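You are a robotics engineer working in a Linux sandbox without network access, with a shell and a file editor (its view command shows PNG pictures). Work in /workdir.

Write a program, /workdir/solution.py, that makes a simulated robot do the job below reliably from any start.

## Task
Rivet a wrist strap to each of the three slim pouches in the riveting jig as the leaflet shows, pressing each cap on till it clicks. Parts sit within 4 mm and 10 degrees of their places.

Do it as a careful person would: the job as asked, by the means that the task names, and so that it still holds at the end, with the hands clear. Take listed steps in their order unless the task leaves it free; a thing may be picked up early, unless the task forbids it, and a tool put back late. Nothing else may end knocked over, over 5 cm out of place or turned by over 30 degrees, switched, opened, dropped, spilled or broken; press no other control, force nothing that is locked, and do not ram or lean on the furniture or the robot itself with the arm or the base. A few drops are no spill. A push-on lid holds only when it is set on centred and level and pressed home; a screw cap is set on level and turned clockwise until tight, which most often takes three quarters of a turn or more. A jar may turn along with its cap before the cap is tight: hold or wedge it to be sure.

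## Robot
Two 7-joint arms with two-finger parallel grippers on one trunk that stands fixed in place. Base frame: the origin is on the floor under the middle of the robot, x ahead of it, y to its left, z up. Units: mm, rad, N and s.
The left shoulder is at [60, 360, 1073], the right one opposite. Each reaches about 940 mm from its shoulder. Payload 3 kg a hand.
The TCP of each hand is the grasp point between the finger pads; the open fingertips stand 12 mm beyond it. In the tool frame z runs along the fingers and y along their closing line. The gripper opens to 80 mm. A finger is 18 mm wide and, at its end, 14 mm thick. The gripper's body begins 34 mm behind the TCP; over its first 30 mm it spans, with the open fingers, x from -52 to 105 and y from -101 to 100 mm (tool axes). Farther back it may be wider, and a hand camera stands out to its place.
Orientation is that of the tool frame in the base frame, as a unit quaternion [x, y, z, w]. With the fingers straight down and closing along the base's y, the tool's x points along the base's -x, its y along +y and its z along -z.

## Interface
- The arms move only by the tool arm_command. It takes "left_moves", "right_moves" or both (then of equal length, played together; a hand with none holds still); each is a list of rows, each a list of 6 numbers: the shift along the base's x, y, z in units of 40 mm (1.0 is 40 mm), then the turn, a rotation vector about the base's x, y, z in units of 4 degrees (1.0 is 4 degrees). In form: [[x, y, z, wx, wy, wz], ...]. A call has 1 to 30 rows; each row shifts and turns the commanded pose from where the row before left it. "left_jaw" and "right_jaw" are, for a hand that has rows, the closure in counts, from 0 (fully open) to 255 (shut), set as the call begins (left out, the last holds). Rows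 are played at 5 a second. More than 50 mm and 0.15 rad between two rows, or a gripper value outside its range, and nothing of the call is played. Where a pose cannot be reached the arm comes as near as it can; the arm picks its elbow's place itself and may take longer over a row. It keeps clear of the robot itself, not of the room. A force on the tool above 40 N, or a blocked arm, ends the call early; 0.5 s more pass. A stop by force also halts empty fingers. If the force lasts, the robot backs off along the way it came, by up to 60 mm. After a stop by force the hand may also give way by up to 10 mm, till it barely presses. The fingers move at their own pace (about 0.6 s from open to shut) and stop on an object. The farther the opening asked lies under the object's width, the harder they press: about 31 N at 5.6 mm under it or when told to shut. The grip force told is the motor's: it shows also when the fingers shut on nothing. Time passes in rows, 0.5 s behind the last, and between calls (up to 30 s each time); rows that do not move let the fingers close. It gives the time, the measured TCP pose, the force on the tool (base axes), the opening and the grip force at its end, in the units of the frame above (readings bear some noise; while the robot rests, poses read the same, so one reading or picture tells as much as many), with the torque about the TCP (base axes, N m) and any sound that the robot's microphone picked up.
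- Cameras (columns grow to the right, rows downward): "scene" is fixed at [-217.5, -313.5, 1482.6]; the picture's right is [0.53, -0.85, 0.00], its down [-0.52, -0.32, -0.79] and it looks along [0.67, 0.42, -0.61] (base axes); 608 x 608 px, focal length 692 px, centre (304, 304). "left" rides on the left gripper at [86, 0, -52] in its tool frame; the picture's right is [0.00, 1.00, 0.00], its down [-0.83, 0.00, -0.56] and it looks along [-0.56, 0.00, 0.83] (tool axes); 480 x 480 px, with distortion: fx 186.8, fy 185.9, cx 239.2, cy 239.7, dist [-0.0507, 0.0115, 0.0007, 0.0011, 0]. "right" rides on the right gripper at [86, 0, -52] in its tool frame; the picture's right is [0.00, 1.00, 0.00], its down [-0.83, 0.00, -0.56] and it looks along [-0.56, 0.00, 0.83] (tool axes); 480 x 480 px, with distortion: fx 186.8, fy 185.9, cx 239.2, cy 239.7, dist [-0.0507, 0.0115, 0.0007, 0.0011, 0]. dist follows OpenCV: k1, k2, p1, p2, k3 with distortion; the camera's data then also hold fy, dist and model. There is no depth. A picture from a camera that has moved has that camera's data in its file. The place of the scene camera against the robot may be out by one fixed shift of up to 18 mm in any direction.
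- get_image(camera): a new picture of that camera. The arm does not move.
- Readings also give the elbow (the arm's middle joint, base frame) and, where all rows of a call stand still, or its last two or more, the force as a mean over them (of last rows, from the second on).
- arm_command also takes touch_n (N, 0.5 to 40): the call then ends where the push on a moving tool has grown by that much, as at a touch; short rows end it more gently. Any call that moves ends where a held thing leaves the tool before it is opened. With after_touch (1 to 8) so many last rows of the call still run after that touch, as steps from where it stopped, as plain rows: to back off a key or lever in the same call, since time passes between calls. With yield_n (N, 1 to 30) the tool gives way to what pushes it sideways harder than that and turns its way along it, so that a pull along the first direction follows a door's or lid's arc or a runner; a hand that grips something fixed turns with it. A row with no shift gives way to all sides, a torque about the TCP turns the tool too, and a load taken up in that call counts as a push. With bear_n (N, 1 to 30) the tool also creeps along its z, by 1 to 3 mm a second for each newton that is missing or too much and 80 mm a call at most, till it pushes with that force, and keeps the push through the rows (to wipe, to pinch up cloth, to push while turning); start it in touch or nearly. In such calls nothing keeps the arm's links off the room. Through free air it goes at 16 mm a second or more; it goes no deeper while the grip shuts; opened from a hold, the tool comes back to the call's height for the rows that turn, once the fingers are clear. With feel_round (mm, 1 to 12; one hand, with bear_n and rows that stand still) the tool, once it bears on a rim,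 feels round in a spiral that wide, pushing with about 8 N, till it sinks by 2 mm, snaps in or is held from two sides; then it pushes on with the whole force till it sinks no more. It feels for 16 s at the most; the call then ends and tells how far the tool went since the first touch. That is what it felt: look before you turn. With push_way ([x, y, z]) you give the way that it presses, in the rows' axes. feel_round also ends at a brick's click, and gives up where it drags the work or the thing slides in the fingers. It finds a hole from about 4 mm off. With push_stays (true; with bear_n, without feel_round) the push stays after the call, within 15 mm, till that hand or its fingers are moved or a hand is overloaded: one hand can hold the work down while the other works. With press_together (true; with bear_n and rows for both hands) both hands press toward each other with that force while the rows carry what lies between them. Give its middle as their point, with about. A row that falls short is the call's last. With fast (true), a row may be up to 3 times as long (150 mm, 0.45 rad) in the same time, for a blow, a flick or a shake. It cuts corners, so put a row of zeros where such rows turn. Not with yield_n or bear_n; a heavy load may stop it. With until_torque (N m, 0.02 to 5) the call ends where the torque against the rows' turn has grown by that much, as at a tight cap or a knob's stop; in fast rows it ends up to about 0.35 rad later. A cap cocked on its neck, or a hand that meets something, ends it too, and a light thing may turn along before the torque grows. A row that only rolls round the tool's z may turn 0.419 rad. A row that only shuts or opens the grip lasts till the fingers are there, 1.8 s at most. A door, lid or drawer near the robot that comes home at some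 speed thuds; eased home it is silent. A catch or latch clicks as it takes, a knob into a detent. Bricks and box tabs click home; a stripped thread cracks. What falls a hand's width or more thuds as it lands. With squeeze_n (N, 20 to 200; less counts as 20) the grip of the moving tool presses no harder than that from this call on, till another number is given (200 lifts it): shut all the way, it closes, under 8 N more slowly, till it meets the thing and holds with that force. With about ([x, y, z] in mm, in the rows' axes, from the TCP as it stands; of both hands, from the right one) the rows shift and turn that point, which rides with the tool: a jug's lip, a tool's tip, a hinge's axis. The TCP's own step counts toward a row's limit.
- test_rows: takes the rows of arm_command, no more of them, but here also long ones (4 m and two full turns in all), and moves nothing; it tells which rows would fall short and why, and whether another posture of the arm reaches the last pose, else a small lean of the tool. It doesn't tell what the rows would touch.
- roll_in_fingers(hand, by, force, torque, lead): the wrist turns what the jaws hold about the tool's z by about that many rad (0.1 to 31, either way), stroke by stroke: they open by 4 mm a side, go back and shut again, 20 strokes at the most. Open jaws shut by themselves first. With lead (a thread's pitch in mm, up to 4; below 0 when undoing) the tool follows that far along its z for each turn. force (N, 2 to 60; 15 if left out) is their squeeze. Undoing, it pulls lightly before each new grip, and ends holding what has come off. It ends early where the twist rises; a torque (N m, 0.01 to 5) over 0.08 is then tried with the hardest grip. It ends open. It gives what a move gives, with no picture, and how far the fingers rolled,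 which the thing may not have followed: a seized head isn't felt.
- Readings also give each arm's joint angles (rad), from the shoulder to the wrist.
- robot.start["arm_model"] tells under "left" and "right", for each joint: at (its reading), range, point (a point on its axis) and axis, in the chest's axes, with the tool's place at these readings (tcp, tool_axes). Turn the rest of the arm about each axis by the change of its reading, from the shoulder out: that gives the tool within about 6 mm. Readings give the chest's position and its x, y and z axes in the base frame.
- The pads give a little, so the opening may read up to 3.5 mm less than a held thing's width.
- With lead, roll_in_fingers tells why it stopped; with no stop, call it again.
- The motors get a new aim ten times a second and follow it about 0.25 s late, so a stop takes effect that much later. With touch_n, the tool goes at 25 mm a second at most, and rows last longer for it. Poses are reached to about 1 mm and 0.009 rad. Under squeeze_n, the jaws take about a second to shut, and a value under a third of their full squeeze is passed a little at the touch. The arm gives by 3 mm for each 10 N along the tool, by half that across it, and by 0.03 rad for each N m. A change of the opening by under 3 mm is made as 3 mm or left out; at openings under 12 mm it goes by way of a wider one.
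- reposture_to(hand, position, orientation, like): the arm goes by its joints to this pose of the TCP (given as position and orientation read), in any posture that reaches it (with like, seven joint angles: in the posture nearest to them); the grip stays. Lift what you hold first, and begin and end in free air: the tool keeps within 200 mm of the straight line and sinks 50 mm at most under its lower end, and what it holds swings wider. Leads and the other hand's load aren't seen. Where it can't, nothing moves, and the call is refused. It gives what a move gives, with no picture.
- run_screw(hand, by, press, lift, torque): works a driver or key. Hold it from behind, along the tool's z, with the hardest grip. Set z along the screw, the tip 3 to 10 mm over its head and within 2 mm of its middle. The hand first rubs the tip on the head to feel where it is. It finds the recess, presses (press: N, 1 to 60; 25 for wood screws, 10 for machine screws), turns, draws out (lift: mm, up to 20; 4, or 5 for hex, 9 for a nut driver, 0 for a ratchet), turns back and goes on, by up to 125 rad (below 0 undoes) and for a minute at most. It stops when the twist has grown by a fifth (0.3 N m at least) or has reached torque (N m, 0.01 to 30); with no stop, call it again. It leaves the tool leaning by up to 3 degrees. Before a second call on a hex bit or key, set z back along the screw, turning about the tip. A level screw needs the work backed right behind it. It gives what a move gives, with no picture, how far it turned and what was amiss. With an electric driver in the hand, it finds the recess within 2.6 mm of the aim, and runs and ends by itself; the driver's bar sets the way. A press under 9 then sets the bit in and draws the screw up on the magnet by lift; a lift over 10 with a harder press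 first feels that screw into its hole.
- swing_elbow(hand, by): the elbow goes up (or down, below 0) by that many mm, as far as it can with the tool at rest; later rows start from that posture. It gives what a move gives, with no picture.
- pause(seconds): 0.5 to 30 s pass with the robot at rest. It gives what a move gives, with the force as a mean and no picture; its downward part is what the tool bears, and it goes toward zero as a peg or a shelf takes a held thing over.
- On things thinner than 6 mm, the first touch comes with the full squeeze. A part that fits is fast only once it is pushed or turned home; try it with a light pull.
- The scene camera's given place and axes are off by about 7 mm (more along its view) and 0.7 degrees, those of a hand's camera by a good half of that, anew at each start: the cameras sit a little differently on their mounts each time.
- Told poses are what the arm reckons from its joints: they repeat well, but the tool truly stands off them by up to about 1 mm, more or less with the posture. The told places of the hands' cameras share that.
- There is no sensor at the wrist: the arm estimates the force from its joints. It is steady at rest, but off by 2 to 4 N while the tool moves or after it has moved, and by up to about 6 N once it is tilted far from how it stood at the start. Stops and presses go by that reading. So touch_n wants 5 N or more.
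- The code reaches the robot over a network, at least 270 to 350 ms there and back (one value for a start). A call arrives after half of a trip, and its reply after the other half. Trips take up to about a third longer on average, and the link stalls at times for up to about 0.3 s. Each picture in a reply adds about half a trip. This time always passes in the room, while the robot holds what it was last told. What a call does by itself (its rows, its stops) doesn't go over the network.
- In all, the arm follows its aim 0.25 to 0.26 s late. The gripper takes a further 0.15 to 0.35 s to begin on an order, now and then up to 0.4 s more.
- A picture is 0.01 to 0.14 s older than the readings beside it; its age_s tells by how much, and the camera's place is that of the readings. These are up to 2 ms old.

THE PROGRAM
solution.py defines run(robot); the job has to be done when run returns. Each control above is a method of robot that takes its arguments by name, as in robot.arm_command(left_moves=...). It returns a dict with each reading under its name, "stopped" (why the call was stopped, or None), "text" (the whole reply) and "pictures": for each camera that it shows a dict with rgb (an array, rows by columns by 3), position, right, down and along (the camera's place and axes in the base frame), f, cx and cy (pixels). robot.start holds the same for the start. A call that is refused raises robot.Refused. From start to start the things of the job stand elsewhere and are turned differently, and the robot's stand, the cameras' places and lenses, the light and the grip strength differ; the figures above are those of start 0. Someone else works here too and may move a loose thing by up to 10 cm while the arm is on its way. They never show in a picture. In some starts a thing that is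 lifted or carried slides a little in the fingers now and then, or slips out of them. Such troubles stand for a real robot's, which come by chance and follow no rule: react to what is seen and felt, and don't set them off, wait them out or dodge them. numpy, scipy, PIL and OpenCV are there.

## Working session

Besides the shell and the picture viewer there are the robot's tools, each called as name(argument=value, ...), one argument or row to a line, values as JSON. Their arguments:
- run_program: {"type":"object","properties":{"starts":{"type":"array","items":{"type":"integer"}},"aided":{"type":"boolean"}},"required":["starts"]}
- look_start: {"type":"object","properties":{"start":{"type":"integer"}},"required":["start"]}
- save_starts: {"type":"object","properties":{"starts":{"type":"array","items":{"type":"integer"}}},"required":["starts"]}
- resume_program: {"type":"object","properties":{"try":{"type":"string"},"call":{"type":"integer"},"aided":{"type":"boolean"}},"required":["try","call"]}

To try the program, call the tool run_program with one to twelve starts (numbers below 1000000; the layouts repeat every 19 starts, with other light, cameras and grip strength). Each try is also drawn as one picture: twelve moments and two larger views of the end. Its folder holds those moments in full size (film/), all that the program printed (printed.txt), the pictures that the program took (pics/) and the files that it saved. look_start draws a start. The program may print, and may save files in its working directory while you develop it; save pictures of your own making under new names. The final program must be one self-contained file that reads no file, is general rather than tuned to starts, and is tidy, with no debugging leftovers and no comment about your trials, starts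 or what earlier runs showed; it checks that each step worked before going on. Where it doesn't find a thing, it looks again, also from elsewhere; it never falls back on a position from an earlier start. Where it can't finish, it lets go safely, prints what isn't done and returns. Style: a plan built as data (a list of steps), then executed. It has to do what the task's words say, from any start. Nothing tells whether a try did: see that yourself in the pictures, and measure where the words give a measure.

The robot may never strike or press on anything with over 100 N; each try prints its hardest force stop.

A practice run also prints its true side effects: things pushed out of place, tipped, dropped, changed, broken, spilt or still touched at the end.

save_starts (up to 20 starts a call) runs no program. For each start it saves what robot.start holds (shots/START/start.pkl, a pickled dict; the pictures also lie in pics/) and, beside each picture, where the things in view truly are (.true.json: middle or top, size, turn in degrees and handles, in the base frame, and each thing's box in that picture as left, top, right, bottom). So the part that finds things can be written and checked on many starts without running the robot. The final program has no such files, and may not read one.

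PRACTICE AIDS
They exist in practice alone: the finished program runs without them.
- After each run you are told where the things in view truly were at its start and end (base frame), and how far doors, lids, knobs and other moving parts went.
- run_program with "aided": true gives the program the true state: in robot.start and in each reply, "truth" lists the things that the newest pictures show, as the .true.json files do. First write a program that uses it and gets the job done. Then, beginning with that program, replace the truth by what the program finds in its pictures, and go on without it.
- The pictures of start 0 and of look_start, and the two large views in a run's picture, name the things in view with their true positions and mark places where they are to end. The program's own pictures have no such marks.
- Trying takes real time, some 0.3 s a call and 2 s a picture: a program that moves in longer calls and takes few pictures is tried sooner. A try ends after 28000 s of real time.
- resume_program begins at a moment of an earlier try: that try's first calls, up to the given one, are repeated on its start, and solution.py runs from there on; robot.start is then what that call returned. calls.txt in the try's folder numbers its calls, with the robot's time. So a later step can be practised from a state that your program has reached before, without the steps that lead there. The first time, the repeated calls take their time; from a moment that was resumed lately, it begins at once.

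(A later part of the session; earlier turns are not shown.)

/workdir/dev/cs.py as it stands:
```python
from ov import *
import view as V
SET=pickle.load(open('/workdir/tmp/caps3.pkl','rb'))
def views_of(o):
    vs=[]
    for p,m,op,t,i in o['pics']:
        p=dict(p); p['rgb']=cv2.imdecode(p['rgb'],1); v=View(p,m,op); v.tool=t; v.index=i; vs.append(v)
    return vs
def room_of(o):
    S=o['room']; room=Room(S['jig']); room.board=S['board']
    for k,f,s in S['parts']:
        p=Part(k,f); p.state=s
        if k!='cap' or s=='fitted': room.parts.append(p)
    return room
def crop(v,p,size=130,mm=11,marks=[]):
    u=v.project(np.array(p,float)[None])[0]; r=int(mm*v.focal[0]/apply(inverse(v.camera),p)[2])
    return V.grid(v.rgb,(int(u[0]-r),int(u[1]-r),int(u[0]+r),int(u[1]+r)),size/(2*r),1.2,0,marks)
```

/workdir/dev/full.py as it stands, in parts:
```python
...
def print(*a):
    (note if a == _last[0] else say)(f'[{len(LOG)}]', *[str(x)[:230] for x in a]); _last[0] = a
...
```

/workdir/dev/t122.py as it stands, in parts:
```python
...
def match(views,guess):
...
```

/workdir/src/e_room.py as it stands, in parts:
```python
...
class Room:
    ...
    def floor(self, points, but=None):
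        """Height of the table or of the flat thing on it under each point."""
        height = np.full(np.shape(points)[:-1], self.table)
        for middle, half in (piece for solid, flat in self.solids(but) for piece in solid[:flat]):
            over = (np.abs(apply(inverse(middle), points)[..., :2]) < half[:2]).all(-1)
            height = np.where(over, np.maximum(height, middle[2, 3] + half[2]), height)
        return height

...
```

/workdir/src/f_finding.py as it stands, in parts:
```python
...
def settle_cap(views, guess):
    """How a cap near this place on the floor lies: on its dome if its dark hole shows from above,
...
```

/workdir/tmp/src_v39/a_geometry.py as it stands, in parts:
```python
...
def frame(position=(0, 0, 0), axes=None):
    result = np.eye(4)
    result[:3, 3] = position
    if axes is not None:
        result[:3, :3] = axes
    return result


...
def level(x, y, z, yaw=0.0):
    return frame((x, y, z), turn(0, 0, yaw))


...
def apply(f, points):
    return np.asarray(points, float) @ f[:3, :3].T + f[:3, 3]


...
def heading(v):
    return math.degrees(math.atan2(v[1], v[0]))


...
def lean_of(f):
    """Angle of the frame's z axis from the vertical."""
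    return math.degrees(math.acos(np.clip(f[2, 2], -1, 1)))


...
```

```bash
cd /workdir && cat src/g_grips.py src/y_plan.py
```

```text
# ---------------------------------------------------------------- grips

Grip = namedtuple('Grip', 'pose opening width grade')
Grip.__doc__ = """A way to take a part, with the jaws' opening before and their width on it. `grade`
tells how often the part has then to be set down and taken anew before it can go into the jig; a
fraction more marks an awkward grip."""

YAWS = sorted(span(-120, 120, 10), key=abs)
LEAST_TILT, MOST_TILT = {'post': -30, 'pouch': -70, 'tab': -30, 'cap': -46}, 48
FLIPPING_GRIP = (15, 45, 108, 0)
LEVEL = {'post': 5, 'pouch': 5, 'tab': 3.5, 'cap': 12}
STEM_WIDTH, HEAD_WIDTH, CAP_WIDTH, POUCH_WIDTH = 3.4, 11.0, 11.7, 46.5
# Where along a tab it can be held, and its width there.
TAB_HOLDS = ((-1, 20.8), (5, 20.8), (8.5, 20.8), (-8, 20.8), (TAB_RING, 17), (-20, 17), (-29, 17), (-32, 17), (TAB_STUD, 7.5), (-49, 7.5))


def post_grips(place):
    """By the stem; in a corner, with one finger sweeping it in. A lying post is stood up, or else first moved into the open."""
    lean, azimuth = lean_of(place), heading(place[:3, 2])
    head, stem, tip = apply(place, [(0, 0, 2), (0, 0, POST_HEAD + 2), (0, 0, POST_LENGTH)])
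    if lean < 10:
        for yaw in YAWS:
            yield Grip(pose_at(stem, (5, 0, FINGERTIP), yaw), 20, STEM_WIDTH, 0)
        for along, aside, tilt, yaw in itertools.product((0, -5), (0, 15, -15, 34, -34), (-3, -6, -10, -20), span(-40, 40, 5)):
            yield Grip(pose_at(stem, (along, aside, FINGERTIP), yaw, tilt), min(OPEN, 20 + 2 * abs(aside)), STEM_WIDTH, 1)
    elif lean < 70:
        for side, tilt in itertools.product((1, -1), (0, 10, 20, 30)):
            above_head = apply(place, (0, 0, POST_HEAD + 1 + abs(lean - tilt) / 10))
            yield Grip(pose_at(above_head, (side * (4 - tilt / 5), 0, FINGERTIP), azimuth + 90 - 90 * side, side * tilt), 22, STEM_WIDTH, 1)
    else:
        yield Grip(pose_at(head, (-5, 0, 8.7), azimuth, 45), 24, HEAD_WIDTH, 1)
        yield Grip(pose_at(head, (3, 0, 9.3), azimuth + 180, -28), 24, HEAD_WIDTH, 1)
        under = np.r_[tip[:2], bottom(placed(place, SOLIDS['post']))]
        for askew, half_turn in itertools.product((0, 10, -10, 20, -20, 30, -30), (0, 180)):
            pose = pose_at(under, (0, 0, FINGERTIP + 1), azimuth + half_turn + askew)
            yield Grip(pose, 18 + abs(askew) / 10, STEM_WIDTH, 2 + abs(askew) / 100)


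def pouch_grips(place):
    """Across the body; for the jig, from the flap's end, where the camera sees the hole. One that
    lies on its face is taken by the far end, so that the hand can tip it over its flap."""
    for choice in [*itertools.product((15, 19), (0, -20, 20, 40), (55, 75, 95, 35, 115, 25), (0, 180)), FLIPPING_GRIP]:
        height, tilt, along, half_turn = choice
        middle = apply(place, (along, POUCH_MIDDLE[1], POUCH_HIGH[2] / 2))
        pose = np.r_[middle + (0, 0, height - POUCH_HIGH[2] / 2 + abs(tilt) / 15), yaw_of(place) + half_turn, tilt]
        grade = 1 + (choice != FLIPPING_GRIP) if lean_of(place) > 90 else int(choice != (15, 0, 55, 0) or lean_of(place) > 1)
        yield Grip(pose, 53 + height, POUCH_WIDTH, grade)


def tab_grips(place):
    """Across the head; where there is no room for that, by the ring or the band."""
    lowest = bottom(placed(place, SOLIDS['tab'][:1]))
    for (along, width), spare, half_turn in itertools.product(TAB_HOLDS, (11, 6.5), (0, 180)):
        x, y, z = apply(place, (along, 0, 0))
        pose = pose_at((x, y, max(lowest, z - 2.5)), (0, 0, FINGERTIP + 0.6), yaw_of(place) + half_turn)
        yield Grip(pose, width + spare, width, int((along, half_turn) != (-1, 0) or lean_of(place) > 9))


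def cap_grips(place):
    """By its rim. A toppled cap gets a quarter turn, twice if it lies on its dome, or is first moved into the open."""
    lean, azimuth, middle = lean_of(place), heading(place[:3, 2]), apply(place, (0, 0, 2.4))
    if lean < 50:
        for along, tilt, rise, yaw in itertools.product((0, -4, 4), (0, -15), (0, 2), YAWS):
            pose = pose_at(place[:3, 3], (along, 0, FINGERTIP + 0.8 + rise - tilt / 8), yaw, tilt)
            yield Grip(pose, 26 + rise, CAP_WIDTH, int(any((along, tilt, rise, lean > 1))))
    elif lean < 135:
        yield Grip(pose_at(middle, (-3, 0, 10.2), azimuth, 45), 24, CAP_WIDTH, 1)
        yield Grip(pose_at(middle, (3, 0, 9.3), azimuth + 180, -28), 24, CAP_WIDTH, 1)
        for quarter, width in enumerate((CAP_WIDTH, CAP_TOP - 1) * 2):
            yield Grip(pose_at(middle, (0, 0, FINGERTIP - 4), azimuth + 90 * quarter), 24, width, 2)
    else:
        for yaw in span(-165, 180, 15):
            yield Grip(pose_at(middle, (-3.2, 0, 11.2), yaw, 45), 24, CAP_WIDTH, 1)
            yield Grip(pose_at(middle, (0, 0, FINGERTIP - 3.5), yaw), 24, CAP_WIDTH, 2)


Kind = namedtuple('Kind', 'spot mark settle views height backs least shape spread grips centre')
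Kind.__doc__ = """How a part is found: `spot` gives places where its `mark` may be, and `settle` its frame from so
many `views`, taken from this `height` and these distances, at `least` with this support. How it is measured from
nearby: its `shape` and the `spread` of the fit. How it is taken: its `grips`, which bring its `centre` midway
between the fingers."""
NEAR_FIRST, FAR_FIRST = (15, 70, 110, 150), (70, 100, 45, 150, 15)
KINDS = {
    'post': Kind(spot_posts, (0, 0, 4), settle_post, 3, 105, NEAR_FIRST, 0.5, post_shape, FLAT, post_grips, (0, 0, 8)),
    'pouch': Kind(spot_pouches, (*POUCH_MIDDLE, 0), settle_pouch, 2, 150, FAR_FIRST, 0.5,
                  pouch_shape, FLAT_TURNING, pouch_grips, (*POUCH_MIDDLE, 0)),
    'tab': Kind(spot_tabs, (TAB_STUD, 0, 0), settle_tab, 2, 120, NEAR_FIRST, 0.32, lying_tab_shape, FLAT_TURNING, tab_grips, (0, 0, 0)),
    'cap': Kind(spot_caps, (0, 0, 2.4), settle_cap, 3, 105, NEAR_FIRST, 0.55, cap_shape, FLAT, cap_grips, (0, 0, 2.4)),
}


def footprint(part):
    """A level frame under a part's mark, at the height of its underside."""
    return level(*apply(part.frame, KINDS[part.kind].mark)[:2], bottom(part.solid[:2]), yaw_of(part.frame))


def lay(room, part, place):
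    """Note where a part was seen. If it lies nearly level, or nearly on the floor, it is taken to do so exactly."""
    middle = apply(place, (*KINDS[part.kind].centre[:2], 0))
    part.frame = level(*place[:2, 3], middle[2], yaw_of(place)) if lean_of(place) < LEVEL[part.kind] else place
    if part.kind in PROFILES:
        lowest = apply(part.frame, turned(PROFILES[part.kind]))[:, 2].min()
    else:
        lowest = bottom(part.solid[:1]) if lean_of(part.frame) < 10 else math.inf
    gap = lowest - room.floor(middle, part)
    if (-1.5 if part.kind == 'cap' else -3.5) < gap < 2.5:
        part.frame = frame((0, 0, -gap)) @ part.frame


def wound(hand, pose):
    """The pose with its yaw counted the way that the wrist can turn."""
    middle = heading(pose[:2] - hand.shoulder[:2]) - 45 * hand.side
    return np.r_[pose[:3], middle + wrap(pose[3] - middle), pose[4]]


def choose_grip(room, part, hands, able, limit=math.inf, spent=()):
    """The easiest hand and grip for a part, or None. Only the `able` hands reach its place in the
    jig. Setting the part down once counts 10 toward the limit, a tight place up to 25; without a
    limit, the hand may go where it has next to no room."""
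    options = []
    for rank, hand in enumerate(hands):
        grips = [grip._replace(pose=wound(hand, grip.pose), grade=max(grip.grade, int(hand not in able)))
                 for grip in KINDS[part.kind].grips(part.frame) if 10 * grip.grade < limit]
        gaps = room.gaps(hand, [grip.pose for grip in grips], 40, only_tall=True) if grips else []
        for grip, gap in zip(grips, gaps):
            effort = (10 * grip.grade + 1.2 * max(0, 20 - gap) + 0.05 * max(0, 80 - reach_margin(hand, grip.pose)) + rank
                      + 0.01 * (abs(grip.pose[3]) + abs(grip.pose[4])) + 0.1 * abs(grip.opening - grips[0].opening)
                      + 8 * sum(hand is used and np.abs(grip.pose - pose).max() < 8 for used, pose in spent))
            if effort < limit and gap > -1.5:
                options.append((effort, hand, grip))
    for tall, low in ((2.5, 0.3 if spent else 2.5), (-1.5, 0.3))[:1 + (limit == math.inf)]:
        for _, hand, grip in sorted(options, key=lambda option: option[0]):
            if room.allows(hand, grip.pose, grip.opening, (), part, tall, low):
                return hand, grip
    return None


def has_grip(room, part, place, hands, able, limit=math.inf):
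    """Whether a part could be taken if it lay at this place."""
    before, part.frame = part.frame, place
    choice = choose_grip(room, part, hands, able, limit)
    part.frame = before
    return choice is not None


def choose_slide(room, part, hands, able):
    """For a part that has no room round it: a hand, a pose with the shut fingers on its top, and
    a shift that slides it to where it can be taken; else None."""
    start, others = part.frame, room.things(but=part)
    frames, halves = (np.array(column) for column in zip(*placed(level(0, 0, 2) @ start, SOLIDS[part.kind][:2])))
    top = np.r_[apply(start, KINDS[part.kind].centre)[:2], frames[0, 2, 3] + halves[0, 2] - 2]
    for distance, azimuth in itertools.product((15, 30, 50), yaw_of(start) + span(0, 330, 30)):
        shift = np.r_[turn(0, 0, azimuth)[:2, 0] * distance, 0, 0, 0]
        gaps = separation(np.array([frame(share * shift[:3]) @ frames for share in span(0, 1, 0.2)]), halves, others)
        better = gaps.min() > min(gaps[0] - 0.5, 0) and has_grip(room, part, frame(shift[:3]) @ start, hands, able)
        for hand, yaw, ahead in itertools.product(hands, (0, 90, -90, 180), (0, 4, 8)) if better else ():
            pose = wound(hand, pose_at(top + ahead * unit(shift[:3]), (0, 0, FINGERTIP), yaw_of(start) + yaw))
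            if all(room.allows(hand, pose + share * shift, 0, (), part, tall=5, low=1) for share in (0, 0.5, 1)):
                return hand, pose, shift
    return None


def choose_sweep(room, hands, place):
    """For a pouch that stands on its edge: a hand and the poses between which its shut fingers push it over; else None."""
    def space(side):
        return gap_between(placed(place @ level(-POUCH_MIDDLE[0], 45 * side - POUCH_MIDDLE[1], 12), SOLIDS['pouch']), room.things())

    for side, hand, yaw in itertools.product(sorted((1, -1), key=space, reverse=True), hands, (0, 180, 90, -90)):
        ends = [wound(hand, pose_at(apply(place, (0, side * y, 42)), (0, 0, FINGERTIP), yaw_of(place) + yaw)) for y in (-50, 25)]
        if abs(ends[0][3] - ends[1][3]) < 1 and all(room.allows(hand, pose, 0, tall=12) for pose in ends):
            return (hand, *ends)
    return None


def level_tilt(part, held):
    """The tilt that comes nearest to making a held part upright."""
    return float(np.clip(math.degrees(math.atan2(held[0, 2], -held[2, 2])), LEAST_TILT[part.kind], MOST_TILT))


def withdrawn(pose, rise):
    """Where the open fingers go from a part: up, or back if it has to fall over toward the hand."""
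    return np.r_[apply(tool_frame(pose), (0, 0, -70)), pose[3:]] if is_flipping(pose) else raised(pose, rise)


def is_free(room, part, place):
    """Whether a part could lie at this place on the table, well apart from the other things."""
    pieces = placed(place, SOLIDS[part.kind])
    points = np.vstack([apply(inverse(room.jig) @ middle, corners(-half, half))[:, :2] for middle, half in pieces])
    low, high = np.transpose(TABLE_TOP)
    return (points > low + 25).all() and (points < high - 25).all() and gap_between(pieces, room.things(but=part)) > 25


def choose_rest(room, hand, hands, able):
    """A pose that sets the held part down where it can be taken in a better grip, and its frame there.
    A lying post may roll a little. To give a cap a quarter turn, the camera has to dip past the table's edge."""
    part, held, grip, load = hand.part, hand.held, hand.grip, hand.load[:2]
    tilt = level_tilt(part, held) if grip.grade < 2 else grip.pose[4]
    lowest = (finger_solid if part.kind == 'cap' else hand_solid)(grip.opening) + load
    height = room.table - bottom(placed(tool_frame((0, 0, 0, 0, tilt)), lowest))
    resting = tool_frame((0, 0, 0, 0, tilt)) @ held
    twist, righted = yaw_of(resting), grip.grade < 2 and (part.kind != 'cap' or lean_of(resting) < 45)
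    swings = (0, 35, -35) if part.kind == 'post' and not righted else (0,)
    yaws = sorted(span(-180, 165, 15), key=lambda yaw: yaw ** 2 + wrap(yaw + twist) ** 2)
    spots = sorted(apply(room.jig, grid(span(-170, 50, 20), span(-430, 610, 20), [0])), key=lambda spot: apart(spot, hand.pose))
    for choosy, spot, yaw in itertools.product((True, False), spots, yaws):
        pose = wound(hand, np.r_[spot[:2], height, yaw, tilt])
        if any(np.abs(pose - tried).max() < 40 for _, tried in part.spent):
            continue
        rest = tool_frame(pose) @ held
        if righted:
            rest = level(*rest[:2, 3], room.table, yaw_of(rest))
        if reach_margin(hand, pose) > 40 and is_free(room, part, rest) and room.allows(hand, raised(pose, 8), grip.opening, load, part, low=8) \
                and room.allows(hand, withdrawn(pose, 25), grip.opening, (), part, tall=10):
            rolled = [frame(rest[:3, 3], turn(0, 0, swing) @ rest[:3, :3]) for swing in swings]
            if not choosy or all(has_grip(room, part, place, hands, able, 4 if righted else 14) for place in rolled):
                return pose, rest
    raise Trouble(f'no free spot for the {part.kind}')


# ---------------------------------------------------------------- the plan

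Step = namedtuple('Step', 'key title action arguments needs')
Step.__doc__ = """`key` names the step's result; `needs` is the key of an earlier step."""
STATIONS = {2: 'left', 1: 'middle', 0: 'right'}
TRIES = 6


def fit_step(name, station, title, needs):
    return Step((name, station), title.format(STATIONS[station]), Job.fit_part, (name, station), needs)


PLAN = [
    Step('jig', 'find the jig', Job.find_jig, (), None),
    Step('left camera', 'calibrate the left camera', Job.calibrate_camera, ('left',), 'jig'),
    Step('pouches', 'find the pouches', Job.find_pouches, (), 'left camera'),
    Step('right camera', 'calibrate the right camera', Job.calibrate_camera, ('right',), 'pouches'),
    Step('small parts', 'find the posts, tabs and caps', Job.find_small_parts, (), 'right camera'),
    *[fit_step('post', n, 'set a post into the {} anvil', 'small parts') for n in STATIONS],
    *[fit_step('pouch', n, 'lay a pouch over the {} post', ('post', n)) for n in STATIONS],
    *[fit_step('tab', n, 'lay a strap tab over the {} post', ('pouch', n)) for n in STATIONS],
    *[step for n in STATIONS for step in (
        fit_step('cap', n, 'set a cap on the {} post', ('tab', n)),
        Step(('rivet', n), f'press the {STATIONS[n]} cap till it clicks', Job.press_cap, (n,), ('cap', n)))],
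    Step('clear', 'clear the hands', Job.clear_hands, (), None),
]


def next_step(job, failures):
    """The first step that can be done now. One that has failed three times waits for the others."""
    ready = [step for step in PLAN if step.key not in job.done and failures[step.key] < TRIES and step.needs in (None, *job.done)]
    return min(ready, key=lambda step: failures[step.key] // 3, default=None)


def attempt(job, robot, step):
    """Do a step; tells whether it worked."""
    job.done.pop('clear', None)
    try:
        job.recover()
        job.done[step.key] = step.action(job, *step.arguments)
    except (Trouble, robot.Refused, ValueError, cv2.error) as trouble:
        print(f'{step.title}: {trouble}')
    return step.key in job.done


def run(robot):
    job, failures = Job(robot), Counter()
    while step := next_step(job, failures):
        failures[step.key] += not attempt(job, robot, step)
    for hand in job.hands:
        hand.let_go()
    undone = [step.title for step in PLAN if step.key not in job.done]
    print('Not done: ' + '; '.join(undone) if undone else 'All three straps are riveted.')
```

```bash
cd /workdir/dev && cat mkcaps3.py && cat ov.py | head -40 && cat caps.py && grep -n "CAP_\|def dome_shape\|def toppled_cap_shape\|def underside_shape" ../src/c_shapes.py ../src/e_room.py | head -40
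```

```text
from ov import *
import re
out=[]
for d in sorted(glob.glob('/workdir/runs/0[1-4]*')):
    try: notes=open(d+'/notes.txt').read()
    except Exception: continue
    if 'examined cap' not in notes or 'dome_shape' not in notes: continue
    try: D=pickle.load(open(d+'/log.pkl','rb'))
    except Exception: continue
    L=D['log']; last=None
    for l in notes.splitlines():
        m=re.match(r'  fit(\d+) dome_shape',l)
        if m: last=int(m[1])
        m=re.match(r'examined cap \[(.*?)\] -> \[(.*?)\] (\S+) (\S+) (\S+)',l)
        if m and last is not None:
            f=D['fits'][last]; last=None
            guess=np.array(m[1].split(),float); pos=np.array(m[2].split(),float); sup=float(m[5])
            aided=any(L[i][2].get('truth') for i,_,_ in f['views'])
            caps=[t for i,_,_ in f['views'] for t in L[i][2].get('truth') or [] if 'cap' in t['name'] and 'size' in t]
            t=min(caps,key=lambda t:apart(t['centre'],guess),default=None)
            true=t if t and apart(t['centre'],guess)<16 else None
            run=d.split('/')[-1]
            if not true and any(apart(o['guess'],guess)<4 and o['run']==run for o in out): continue
            R=[r for r in D.get('rooms',[]) if r['call']<=f['views'][0][0]]
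            if not R: continue
            pics=[]
            for (i,mt,o),tl in zip(f['views'],f['tools']):
                p=dict(list(L[i][2]['pictures'].values())[0]); p['rgb']=cv2.imencode('.png',np.array(p['rgb']))[1]; pics.append((p,mt,o,tl,i))
            out.append(dict(run=run,guess=guess,pos=pos,lean=int(m[4]),sup=sup,true=true,aided=aided,room=R[-1],pics=pics))
pickle.dump(out,open('/workdir/tmp/caps3.pkl','wb'))
print(len(out),'true',sum(o['true'] is not None for o in out),'unaided',sum(not o['aided'] for o in out))
for k,o in enumerate(out):
    if o['true']: print(k,o['run'],len(o['pics']),'g',o['guess'].round().tolist(),o['true']['centre'],o['true']['tilt'],o['true']['yaw'],'| old',o['lean'],round(o['sup'],2))
from lib import *
import sys,glob
def getlog(run):
    return pickle.load(open(sorted(glob.glob(f'/workdir/runs/{run}*/log.pkl'))[0],'rb'))
def getview(D,i,mount,opening,tool=None):
    P=D['log'][i][2]['pictures']; v=View(list(P.values())[0],mount,opening); v.index=i
    if tool is not None: v.tool=tool
    return v
def fitpics(D,ks,size=310,gain=1.5,first=False):
    ims=[];lab=[]
    for k in ks:
        f=D['fits'][k]
        for n,(i,m,o) in enumerate(f['views'][:1 if first else 9]):
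            v=getview(D,i,m,o,f['tools'][n]); placed=inverse(v.camera)@f['frame']
            out=globals()[f['shape']](inverse(placed)[:3,3]) if n else f['outline']
            ims.append(overlay(v,[(out,placed)],None,size,gain)); lab.append(f"{k} {f['shape']} pic{i} {f['support']:.2f}")
    return ims,lab
if __name__=='__main__':
    D=getlog(sys.argv[1]); ks=[int(a) for a in sys.argv[2:]] or range(len(D['fits']))
    ims,lab=fitpics(D,ks); sheet(ims,5,'a.png',lab)
# development only: topples a cap on purpose, then lets the program stand it up; also drops a post over its anvil
_level_tilt = level_tilt
FORCE = []
def level_tilt(part, held): return FORCE.pop() if FORCE else _level_tilt(part, held)
def truth_of(job, word, where):
    ts = job.left.robot.things(word)
    t = min(ts, key=lambda t: apart(t['centre'], where), default=None)
    return t and (t['centre'], t['tilt'])
def topple(job):
    room, hand = job.room, job.right
    caps = [p for p in room.parts if p.kind == 'cap']
    for cap, yaw in itertools.product(caps, (0, 30, -30, 60, -60, 90, -90, 120, 150, 180)):
        grip = Grip(wound(hand, pose_at(apply(cap.frame, (0, 0, 2.4)), (-3, 0, 10.2), yaw, 45)), 24, CAP_WIDTH, 1)
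        if room.allows(hand, grip.pose, 24, (), cap): break
    else: raise Abort('no way to topple')
    for other in caps:
        if other is not cap: other.state = 'fitted'
    job.pick(cap, hand, grip); FORCE.append(-45.0); job.set_down(hand, job.hands)
    say('on side', truth_of(job, 'cap', cap.position), cap.position.round(), round(lean_of(cap.frame)))
    if int(job.left.robot.start['pictures']['scene']['rgb'].sum()) % 4 and 60 < lean_of(cap.frame) < 120:
        grip = Grip(wound(hand, pose_at(apply(cap.frame, (0, 0, 2.4)), (3, 0, 9.8), heading(cap.frame[:3, 2]), -28)), 24, CAP_WIDTH, 1)
        if room.allows(hand, grip.pose, 24, (), cap, low=0):
            job.pick(cap, hand, grip); FORCE.append(48.0); job.set_down(hand, job.hands)
            say('on dome', truth_of(job, 'cap', cap.position), cap.position.round(), round(lean_of(cap.frame)))
def righting(job):
    hand = job.fetch('cap', 0)
    say('FETCHED', len(LOG), truth_of(job, 'cap', hand.pose), hand.pose.round())
    job.set_down(hand, job.hands)
def drop_post(job):
    hand = job.fetch('post', 1)
    seat = np.r_[job.room.anvil(1)[:2, 3], job.room.table + CUP_FLOOR]
    job.travel(hand, job.over(hand, seat + (0, 0, 23)))
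    hand.set_jaws(12); hand.set_jaws(0)
    say('post let go', truth_of(job, 'post', seat), seat.round())
PLAN[5:] = [Step('drop', 'drop a post', drop_post, (), 'small parts'), fit_step('post', 1, 'set a post into the {} anvil', 'drop'),
            Step('topple', 'topple a cap', topple, (), 'small parts'), Step('right', 'right the cap', righting, (), 'topple')]
TRIES = 2
LIMIT = 260
../src/c_shapes.py:12:BOARD_ROWS, TAB_X, TAB_Z, CAP_X, CAP_Z = (50.0, 0.0, -50.0), -33.5, 21.0, 62.3, 19.0
../src/c_shapes.py:20:CAP_RESTING, CAP_TOP = 28.0, 7.3
../src/c_shapes.py:21:CAP_PROFILE = ((6.4, 0.0), (6.4, 4.8), (5.7, 6.0), (4.2, 6.8), (2.2, 7.2), (0.5, CAP_TOP))
../src/c_shapes.py:23:PROFILES = {'post': (*HEAD_PROFILE, (2.0, POST_LENGTH)), 'cap': CAP_PROFILE}
../src/c_shapes.py:112:def underside_shape(eye):
../src/c_shapes.py:117:def toppled_cap_shape(eye):
../src/c_shapes.py:118:    outline = silhouette(CAP_PROFILE, eye)
../src/c_shapes.py:128:def dome_shape(eye):
../src/c_shapes.py:130:    return silhouette(((6.15, 5.2), *CAP_PROFILE[2:]), eye)
../src/c_shapes.py:135:    outline = silhouette(CAP_PROFILE, eye)
../src/e_room.py:43:        box((CAP_X - 4, y - 4, 0), (CAP_X + 4, y + 4, CAP_Z + 3)), box((-96, y - 8, 0), (TAB_X - 3, y + 8, TAB_Z)),
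```

```bash
cd /workdir && sed -n 1,269p src/b_vision.py && grep -n "def floor" -A22 src/e_room.py
```

```text
# ---------------------------------------------------------------- pictures

NOMINAL_MOUNT = frame((86.3, 0, -52.0), turn(0, -34.2, 0) @ turn(0, 0, 90))
FINGERTIP = 12.0
FINGER_HULLS = (
    [(x, y, z) for y in (-0.3, 14.6) for x, z in ((9.3, 9.9), (4, 12.3), (-6, 12.3), (-9.3, 8), (-9.3, -6), (9.3, -6))],
    [(x, y, z) for x in (-10.5, 10.5) for y, z in ((7.5, -5), (17, -5), (14, -40), (34, -28))],
)
HAND_BODY = (11.0, 0.0, -34.0)
BLUR = 1.1


class View:
    """A hand camera's picture. `mount` is the camera's frame in the tool's."""

    def __init__(self, picture, mount, opening):
        u, _, vt = np.linalg.svd(np.stack([picture['right'], picture['down'], picture['along']], 1))
        self.tool = frame(picture['position'], u @ vt) @ inverse(NOMINAL_MOUNT)
        self.mount = mount
        self.opening = opening
        self.focal = np.array([picture['f'], picture.get('fy', picture['f'])], float)
        self.centre = np.array([picture['cx'], picture['cy']], float)
        self.dist = [float(d) for d in picture.get('dist', np.zeros(5))]
        self.rgb = np.asarray(picture['rgb'], np.float32)
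        self.smooth, self.blurred = (cv2.GaussianBlur(self.rgb, (0, 0), blur) for blur in (0.7, BLUR))
        self.hidden = self.gripper_mask()

    @property
    def camera(self):
        return self.tool @ self.mount

    def pixels(self, points):
        """Where points in the camera's frame show."""
        depth = np.maximum(points[..., 2], 1.0)
        x, y = np.clip(points[..., 0] / depth, -3, 3), np.clip(points[..., 1] / depth, -3, 3)
        k1, k2, p1, p2, k3 = self.dist
        r = x * x + y * y
        gain = 1 + r * (k1 + r * (k2 + r * k3))
        bent = np.stack([x * gain + 2 * p1 * x * y + p2 * (r + 2 * x * x),
                         y * gain + 2 * p2 * x * y + p1 * (r + 2 * y * y)], -1)
        return bent * self.focal + self.centre

    def project(self, points):
        return self.pixels(apply(inverse(self.camera), points))

    def cover(self, hulls):
        """Mask of the pixels that these convex things take up."""
        mask = np.zeros(self.rgb.shape[:2], np.uint8)
        for hull in hulls:
            seen = apply(inverse(self.camera), hull)
            if (np.hypot(seen[:, 0], seen[:, 1]) < 2.5 * seen[:, 2]).all():
                cv2.fillConvexPoly(mask, cv2.convexHull(np.round(self.pixels(seen) * 8).astype(np.int32)), 1, shift=3)
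        return cv2.dilate(mask, np.ones((3, 3), np.uint8))

    def gripper_mask(self):
        mask = self.cover(apply(self.tool, (np.array(hull) + (0, self.opening / 2, 0)) * (1, side, 1))
                          for hull in FINGER_HULLS for side in (1, -1))
        mask[int(self.project(apply(self.tool, HAND_BODY))[1]) - 7:] = 1
        return mask

    def without(self, solid):
        """The same view with the boxes of a solid left out of it."""
        view = copy.copy(self)
        view.hidden = self.hidden | self.cover(apply(middle, corners(-half, half)) for middle, half in solid)
        return view

    def shows(self, uv, past_gripper=True):
        rows, columns = self.hidden.shape
        inside = (uv[..., 0] > 3) & (uv[..., 0] < columns - 4) & (uv[..., 1] > 3) & (uv[..., 1] < rows - 4)
        if not past_gripper:
            return inside
        u = np.clip(np.round(uv[..., 0]), 0, columns - 1).astype(int)
        v = np.clip(np.round(uv[..., 1]), 0, rows - 1).astype(int)
        return inside & (self.hidden[v, u] == 0)


def sample(image, uv, method=cv2.INTER_LINEAR):
    uv = uv.astype(np.float32)
    return cv2.remap(image, uv[..., 0], uv[..., 1], method, borderMode=cv2.BORDER_REPLICATE)


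# ---------------------------------------------------------------- outlines
# An outline is an array with a row for each point on a thing's edges: the
# point, the edge's direction and the kind of step in colour. Seen from the
# camera, the thing lies to the left of the direction.

DARKER, ANY, BRIGHTER = -1, 0, 1


def line(a, b, kind, step=1.5):
    a, b = np.array(a, float), np.array(b, float)
    count = max(1, int(round(np.linalg.norm(b - a) / step)))
    points = a + (np.arange(count)[:, None] + 0.5) / count * (b - a)
    return np.c_[points, np.tile(unit(b - a), (count, 1)), np.full(count, kind)]


def polyline(points, z, kind, step=1.5):
    return np.vstack([line((*a, z), (*b, z), kind, step) for a, b in zip(points, points[1:])])


def circle(centre, radius, kind, count=32):
    angle = (np.arange(count) + 0.5) * 2 * np.pi / count
    out = np.c_[np.cos(angle), np.sin(angle), np.zeros(count)]
    return np.c_[np.array(centre) + radius * out, -out[:, 1], out[:, 0], out[:, 2], np.full(count, kind)]


def facing(outline, eye):
    """For level edges: the cosine between the way out of the thing and the way to the eye."""
    out = np.c_[outline[:, 4], -outline[:, 3], np.zeros(len(outline))]
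    return (out * unit(eye - outline[:, :3])).sum(1)


def mirrored(outline):
    return np.vstack([outline, outline * (1, -1, 1, -1, 1, -1, 1)])


def finger_outline(opening):
    one = np.vstack([
        line((9, 9.45, -4.5), (9, 9.45, 7.5), DARKER, 0.8),
        line((9, 14.3, -4.5), (9, 14.3, 7.0), BRIGHTER, 1.2),
        line((9, 8.0, 9.7), (9, 2.0, 9.7), DARKER, 0.6),
        line((-7, 8.0, -6.05), (7, 8.0, -6.05), DARKER, 1.2),
        line((-9, 1.2, -5.5), (-9, 7.0, -5.5), DARKER, 0.6),
    ])
    one[:, 1] += opening / 2
    return mirrored(one)


# ---------------------------------------------------------------- fitting

Sight = namedtuple('Sight', 'view shape place past_gripper', defaults=(True,))
Sight.__doc__ = """One thing in one picture. place(x) gives the thing's frame in the camera's
for the unknowns x; shape(eye) gives its outline as seen from a point in its own frame."""
Fit = namedtuple('Fit', 'x support')


def trace(view, outline, placed):
    """Pixels of the outline and their outward normals, for one frame or a stack of frames."""
    axes = np.swapaxes(placed[..., :3, :3], -1, -2)
    points = outline[:, :3] @ axes + placed[..., None, :3, 3]
    uv = view.pixels(points)
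    along = unit(view.pixels(points + 0.2 * outline[:, 3:6] @ axes) - uv)
    return uv, np.stack([-along[..., 1], along[..., 0]], -1)


def contrast(inside, outside, kind):
    """Strength of the step between two colours, against their brightness."""
    step = inside - outside
    light = step.mean(-1)
    tint = np.linalg.norm(step - light[..., None], axis=-1)
    return np.where(kind == ANY, np.hypot(light, 1.5 * tint), light * kind)


def find_edges(view, uv, normals, kind, reach):
    """For each point the offset along its normal to the best edge, and the edge's strength."""
    offsets = span(-reach - 0.75, reach + 0.75, 0.25)
    profile = sample(view.smooth, uv[:, None] + offsets[:, None] * normals[:, None], cv2.INTER_CUBIC)
    steps = contrast(profile[:, :-4], profile[:, 4:], kind[:, None])
    offsets = offsets[2:-2]
    middle = steps[:, 1:-1]
    peaks = np.where((middle >= steps[:, :-2]) & (middle >= steps[:, 2:]), middle, 0)
    best = (peaks * np.exp(-0.7 * (offsets[1:-1] / reach) ** 2)).argmax(1)
    rows = np.arange(len(uv))
    a, b, c = (steps[rows, best + k] for k in range(3))
    fine = np.clip(0.5 * (a - c) / np.minimum(a - 2 * b + c, -1e-6), -1, 1)
    strength = np.maximum(peaks[rows, best], 0) / (profile.mean((1, 2)) + 20)
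    return offsets[best + 1] + 0.25 * fine, strength


def fit(sights, start, spread, reaches=(4, 3, 2, 1.5, 1.5)):
    """Move the unknowns till the outlines lie on the pictures' edges. `spread` is how far each
    may be off its start. Also gives for each sight the share of its outline that met an edge."""
    start, spread = np.array(start, float), np.array(spread, float)
    x = start.copy()
    support = []
    for reach in reaches:
        found = []
        for sight in sights:
            placed = sight.place(x)
            outline = sight.shape(inverse(placed)[:3, 3])
            uv, normals = trace(sight.view, outline, placed)
            keep = sight.view.shows(uv, sight.past_gripper)
            if keep.sum() < 6:
                found.append(None)
                continue
            outline, uv, normals = outline[keep], uv[keep], normals[keep]
            offset, strength = find_edges(sight.view, uv, normals, outline[:, 6], reach)
            found.append((outline[:, :3], uv + offset[:, None] * normals, normals, np.clip(strength / 0.05, 0, 1) ** 2,
                          max(keep.sum(), 0.35 * len(keep))))
        live = [(sight, f) for sight, f in zip(sights, found) if f]
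        if not live:
            return Fit(x, [0.0] * len(sights))

        def misses(values):
            return [((s.view.pixels(apply(s.place(values), f[0])) - f[1]) * f[2]).sum(1) for s, f in live]

        miss = np.concatenate(misses(x))
        slope = np.stack([np.concatenate(misses(x + 0.02 * e)) - miss for e in np.eye(len(x))], 1) / 0.02
        trust = np.concatenate([f[3] for _, f in live])
        change = np.zeros(len(x))
        for scale in (reach / 2, reach / 3, reach / 4, reach / 4):
            weight = trust / (1 + ((miss + slope @ change) / scale) ** 2) / 0.5 ** 2
            change = -np.linalg.solve(slope.T @ (weight[:, None] * slope) + np.diag(spread ** -2),
                                      slope.T @ (weight * miss) + (x - start) / spread ** 2)
        x = x + change
        shares = iter(float(f[3] @ (np.abs(m) < 0.7) / f[4]) for m, (_, f) in zip(misses(x), live))
        support = [next(shares) if f else 0.0 for f in found]
    return Fit(x, support)


def scores(view, outline, placed, past_gripper=True):
    """How well the outline lies on edges, from 0 to 1, for each of a stack of frames."""
    result = []
    for first in range(0, len(placed), 2000):
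        uv, normals = trace(view, outline, placed[first:first + 2000])
        inside, outside = sample(view.blurred, uv - BLUR * normals), sample(view.blurred, uv + BLUR * normals)
        step = contrast(inside, outside, outline[:, 6]) / ((inside + outside).mean(-1) / 2 + 20)
        seen = view.shows(uv, past_gripper)
        result.append((np.tanh(step / 0.12) * seen).sum(1) / np.maximum(seen.sum(1), 0.5 * len(outline)))
    return np.concatenate(result)


def shifted(base, shifts):
    """A stack of frames: `base` moved by each shift along the outer axes."""
    stack = np.tile(base, (len(shifts), 1, 1))
    stack[:, :3, 3] += shifts
    return stack


def grid(*ranges):
    return np.array(list(itertools.product(*ranges)), float)


def locate_fingers(view):
    """The camera's frame in the tool's, from the fingers in one picture."""
    outline = finger_outline(view.opening)
    shifts = grid(span(-9.1, 9.1, 0.7), span(-9.1, 9.1, 0.7), span(-13, 19, 1.0))
    placed = shifted(inverse(NOMINAL_MOUNT), -shifts)
    shift = shifts[scores(view, outline, placed, past_gripper=False).argmax()]
    sight = Sight(view, lambda eye: outline, lambda x: inverse(NOMINAL_MOUNT @ nudge(x)), False)
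    return fit([sight], (*shift, 0, 0, 0), (3, 3, 3, 0.3, 0.3, 0.3), (2.5, 2, 1.5, 1.5))


Found = namedtuple('Found', 'frame support')
FIXED = 1e-3
FLAT = (1.5, 1.5, FIXED, FIXED, FIXED, FIXED)
FLAT_TURNING = (1.5, 1.5, FIXED, FIXED, FIXED, 3)


def best_shift(views, shape, guess, shifts):
    """The guess moved by that shift which lays its outline best on the pictures' edges."""
    stack = shifted(guess, shifts)
    total = np.mean([scores(view, shape(apply(inverse(guess), view.camera[:3, 3])), inverse(view.camera) @ stack) for view in views], 0)
    return Found(stack[total.argmax()], float(total.max()))


def locate(views, shape, guess, spread, search=0.0, reaches=(3, 2, 1.5, 1.5)):
    """A thing's frame from its outline, starting at a guess that may be `search` off sideways.
    `spread` says how freely it shifts along and turns about its own axes."""
    if search:
        steps = span(-search, search, 0.75)
        guess = best_shift(views, shape, guess, grid(steps, steps, [0])).frame
    sights = [Sight(view, shape, lambda x, seen=inverse(view.camera) @ guess: seen @ nudge(x)) for view in views]
    result = fit(sights, np.zeros(6), spread, reaches)
    return Found(guess @ nudge(result.x), float(np.mean(result.support)))


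def ranked(candidates):
    return sorted(candidates, key=lambda found: -found.support)
181:    def floor(self, points, but=None):
182-        """Height of the table or of the flat thing on it under each point."""
183-        height = np.full(np.shape(points)[:-1], self.table)
184-        for middle, half in (piece for solid, flat in self.solids(but) for piece in solid[:flat]):
185-            over = (np.abs(apply(inverse(middle), points)[..., :2]) < half[:2]).all(-1)
186-            height = np.where(over, np.maximum(height, middle[2, 3] + half[2]), height)
187-        return height
188-
189:    def floors_near(self, place):
190-        """A place, and beside it one on each other floor that is close by."""
191-        disc = place[:3, 3] + np.vstack([circle((0, 0, 0), radius, ANY, 24)[:, :3] for radius in (4, 8)])
192-        heights = self.floor(disc)
193-        return [place] + [level(*disc[heights == z, :2].mean(0), z) for z in np.unique(heights) if abs(z - place[2, 3]) > 3]
194-
195-    def bears(self, solid, but=None):
196-        """Whether a solid would rest on something, rather than float or be sunk into the table."""
197-        return bottom(solid) > self.table - 7 and gap_between(solid, placed(self.jig, TABLE + TALL_THINGS) + self.things(but)) < 7
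198-
199-    def gaps(self, hand, poses, opening, load=(), but=None, only_tall=False):
200-        """For each pose the distance from the tall things, and from the table and what lies on it."""
201-        solid = hand_solid(opening) + list(load)
202-        tools = np.array([tool_frame(pose) for pose in poses])
203-        frames = tools[:, None] @ np.array([middle for middle, _ in solid])
204-        frames = np.concatenate([frames, [[wrist_frame(hand, tool)] for tool in tools]], 1)
205-        halves = np.array([half for _, half in solid] + [WRIST_HALF])
206-        tall = separation(frames, halves, placed(self.jig, TALL_THINGS))
207-        if only_tall:
208-            return tall
209-        bottoms = frames[..., 2, 3] - (np.abs(frames[..., 2, :3]) * halves).sum(-1) - self.skyline
210-        low = bottoms.min(1)
211-        close = low < 10
```

```bash
cd /workdir/dev && cat > t123.py <<'EOF'
from t122 import *
def one2(k):
    o=SET[k]; vs=views_of(o); room=room_of(o)
    g=o['guess'].copy(); g[2]=room.floor(g)
    f=settle_cap(vs,level(*g))
    res=match(vs,level(*g))
    return f,res,g
if __name__=='__main__':
    ks=list(range(len(SET)))
    with Pool(2) as P: R=P.map(one2,ks)
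    pickle.dump(R,open('/workdir/tmp/t123.pkl','wb'))
    for k,(f,res,g) in zip(ks,R):
        o=SET[k]; t=o['true']; s=np.array([r[0] for r in res]); mid=apply(f.frame,(0,0,3.65))
        lean=lean_of(f.frame)
        if t:
            tc=0 if t['tilt']<45 else 1 if t['tilt']>135 else 2
            oc=0 if lean<50 else 1 if lean>135 else 2
            if tc==2 or oc!=tc or f.support<0.55 or s[2]>s[0]-0.06 and tc==0:
                print(k,o['run'][:12],len(o['pics']),'true',tc,t['tilt'],t['yaw'],'| old',oc,round(f.support,2),'az',round(heading(f.frame[:3,2])),(mid-t['centre']).round(1),'| tm',s.round(2),'az',round(res[2][2]),(res[2][1]-t['centre']).round(1))
        elif f.support>0.55:
            print(k,o['run'][:12],len(o['pics']),'F' if o['aided'] else '?',g.round(),'| old',round(lean),round(f.support,2),'az',round(heading(f.frame[:3,2])),mid.round(1),'| tm',s.round(2),'az',round(res[2][2]),res[2][1].round(1))
EOF
time python t123.py
```

```text
2 028_start87 3 true 0 0 -64.0 | old 0 0.56 az 5 [ 1.4  0.4 -2.4] | tm [0.41 0.19 0.37] az 130 [-0.9  2.5 -2.2]
6 028_start89 3 true 0 0 -92.0 | old 2 0.61 az -141 [-0.3 -0.6 -2.8] | tm [0.29 0.17 0.34] az -110 [-1.  -3.4 -3.3]
13 028_start89 3 true 0 0 -92.0 | old 2 0.63 az -145 [-0.2 -0.5 -3.2] | tm [0.29 0.14 0.37] az -100 [-0.5 -3.4 -3.3]
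22 029_start105 3 ? [615. -45. 740.] | old 8 0.77 az 54 [615.2 -45.6 742.3] | tm [0.87 0.68 0.65] az 180 [612.  -45.  741.8]
29 029_start108 2 ? [ 664. -182.  740.] | old 6 0.62 az -85 [ 657.2 -181.1  755.5] | tm [0.37 0.3  0.35] az -70 [ 659.  -183.9  753.4]
30 029_start108 1 ? [ 661. -239.  740.] | old 0 0.8 az -176 [ 661.1 -232.8  743.7] | tm [0.53 0.48 0.49] az -150 [ 652.2 -235.9  743.4]
86 032_start83 3 true 1 153 68.0 | old 2 0.59 az -143 [-0.4  1.2 -0.5] | tm [0.33 0.53 0.38] az -50 [ 0.9 -3.2  2. ]
97 032_start85 3 true 0 0 -21.0 | old 0 0.77 az 35 [ 0.6 -0.7 -0.6] | tm [0.38 0.32 0.34] az -80 [ 0.4  2.1 -9.5]
100 032_start85 3 true 1 180 -159.0 | old 0 0.0 az 144 [-0.3 -1.2  1.9] | tm [0.62 0.67 0.45] az -140 [ 0.6 -0.1  0.5]
103 032_start85 3 true 1 180 -159.0 | old 0 0.0 az -149 [-0.3 -0.9  1.8] | tm [0.68 0.79 0.43] az -140 [-3.1 -2.4  2.5]
127 032_start86 3 true 1 180 -48.0 | old 0 0.0 az -164 [0.4 0.1 2.2] | tm [0.8  0.77 0.55] az 110 [-0.8  3.1  3. ]
169 032_start92 3 true 2 90 -143.0 | old 2 0.71 az -45 [0.1 1.5 0.5] | tm [0.56 0.35 0.61] az 130 [-0.4  2.3  0.5]
174 032_start92 3 true 2 90 -143.0 | old 2 0.64 az -43 [0.  1.5 0.8] | tm [0.58 0.34 0.63] az 130 [-0.4  2.3  0.5]
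182 033_start108 3 true 1 180 88.0 | old 0 0.0 az -147 [-0.2  0.3  1.4] | tm [0.7  0.77 0.51] az 80 [0.1 3.  2.4]
199 033_start108 3 true 1 180 141.0 | old 0 0.0 az -161 [-0.6  0.1  2. ] | tm [0.76 0.75 0.51] az -140 [-2.9 -0.9  2.4]
202 034_start0 3 true 2 87 -69.0 | old 2 0.6 az -161 [ 1.6  2.3 -3.4] | tm [0.73 0.46 0.74] az -170 [-1.1  0.4  0.6]
203 034_start0 3 true 2 87 -69.0 | old 0 0.44 az -22 [ 3.4  2.6 -3.5] | tm [0.73 0.46 0.74] az -170 [-0.6  0.4  0.6]
204 034_start0 3 true 2 87 -69.0 | old 2 0.6 az -155 [ 0.6  0.8 -1.7] | tm [0.71 0.43 0.72] az -170 [-0.9  0.4  0.6]
205 034_start0 3 true 2 87 -69.0 | old 2 0.83 az -165 [-0.7 -0.1  0.9] | tm [0.68 0.4  0.68] az -170 [-0.9  0.4  0.6]
206 034_start0 3 true 2 89 -29.0 | old 2 0.78 az -120 [-1.4  1.3 -0.6] | tm [0.79 0.47 0.8 ] az -140 [-3.3  1.4  0.6]
209 034_start1 3 true 1 180 127.0 | old 0 0.0 az -147 [ 5.9  4.6 -9. ] | tm [0.51 0.37 0.52] az 110 [-1.4  3.6  1.6]
210 034_start1 3 true 1 180 127.0 | old 0 0.0 az 142 [-1.2  0.7  3.8] | tm [0.17 0.33 0.26] az -110 [-3.1  5.  16.6]
211 034_start1 3 F [ 487. -233.  740.] | old 2 0.61 az -49 [ 487.9 -233.3  741.3] | tm [0.82 0.59 0.66] az -150 [ 486.  -234.2  738.6]
212 034_start1 3 F [ 438. -215.  740.] | old 2 0.73 az -27 [ 437.7 -215.7  741.6] | tm [0.8  0.57 0.66] az 160 [ 435.1 -214.4  739.6]
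220 034_start10 3 true 2 89 -149.0 | old 2 0.62 az -63 [-2.2 -0.1  0.4] | tm [0.63 0.41 0.76] az -60 [-2.2  0.4  0.6]
221 034_start10 3 true 2 89 -149.0 | old 2 0.66 az -54 [-2.2  0.8 -0.5] | tm [0.63 0.39 0.76] az -60 [-1.7  0.9  0.6]
222 034_start3 3 true 2 87 -24.0 | old 2 0.67 az -120 [ 0.9  0.5 -0.4] | tm [0.78 0.45 0.81] az -140 [-1.8  0.6  0.7]
225 034_start4 3 true 2 87 143.0 | old 2 0.69 az -125 [-0.1  2.3 -1.1] | tm [0.78 0.48 0.79] az -140 [-2.3  2.   0.5]
229 034_start9 3 true 2 87 -10.0 | old 2 0.76 az -107 [-0.9  1.3 -0.8] | tm [0.8  0.49 0.78] az -120 [-2.   1.5 -0.6]
232 036_start124 3 ? [ 674. -122.  750.] | old 8 0.77 az 49 [ 674.5 -123.   752.5] | tm [0.66 0.49 0.53] az -110 [ 673.5 -124.   749.9]
233 036_start124 3 ? [621. -58. 741.] | old 5 0.73 az 53 [622.4 -57.4 743.4] | tm [0.88 0.69 0.67] az 180 [618.6 -57.1 743.9]
234 043_start149 3 ? [463. -64. 749.] | old 178 0.79 az 177 [460.8 -64.4 752.5] | tm [0.67 0.76 0.53] az 110 [459.3 -62.  755.4]
236 043_start149 3 ? [318.  65. 740.] | old 102 0.69 az 171 [319.3  65.9 740.6] | tm [0.61 0.28 0.76] az -20 [317.   63.9 746.4]
243 043_start154 3 ? [ 370. -215.  749.] | old 9 0.84 az 40 [ 370.3 -215.   751.8] | tm [0.77 0.58 0.53] az 170 [ 367.6 -214.   754.5]
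real	1m13.567s
user	2m9.857s
sys	0m3.636s
```

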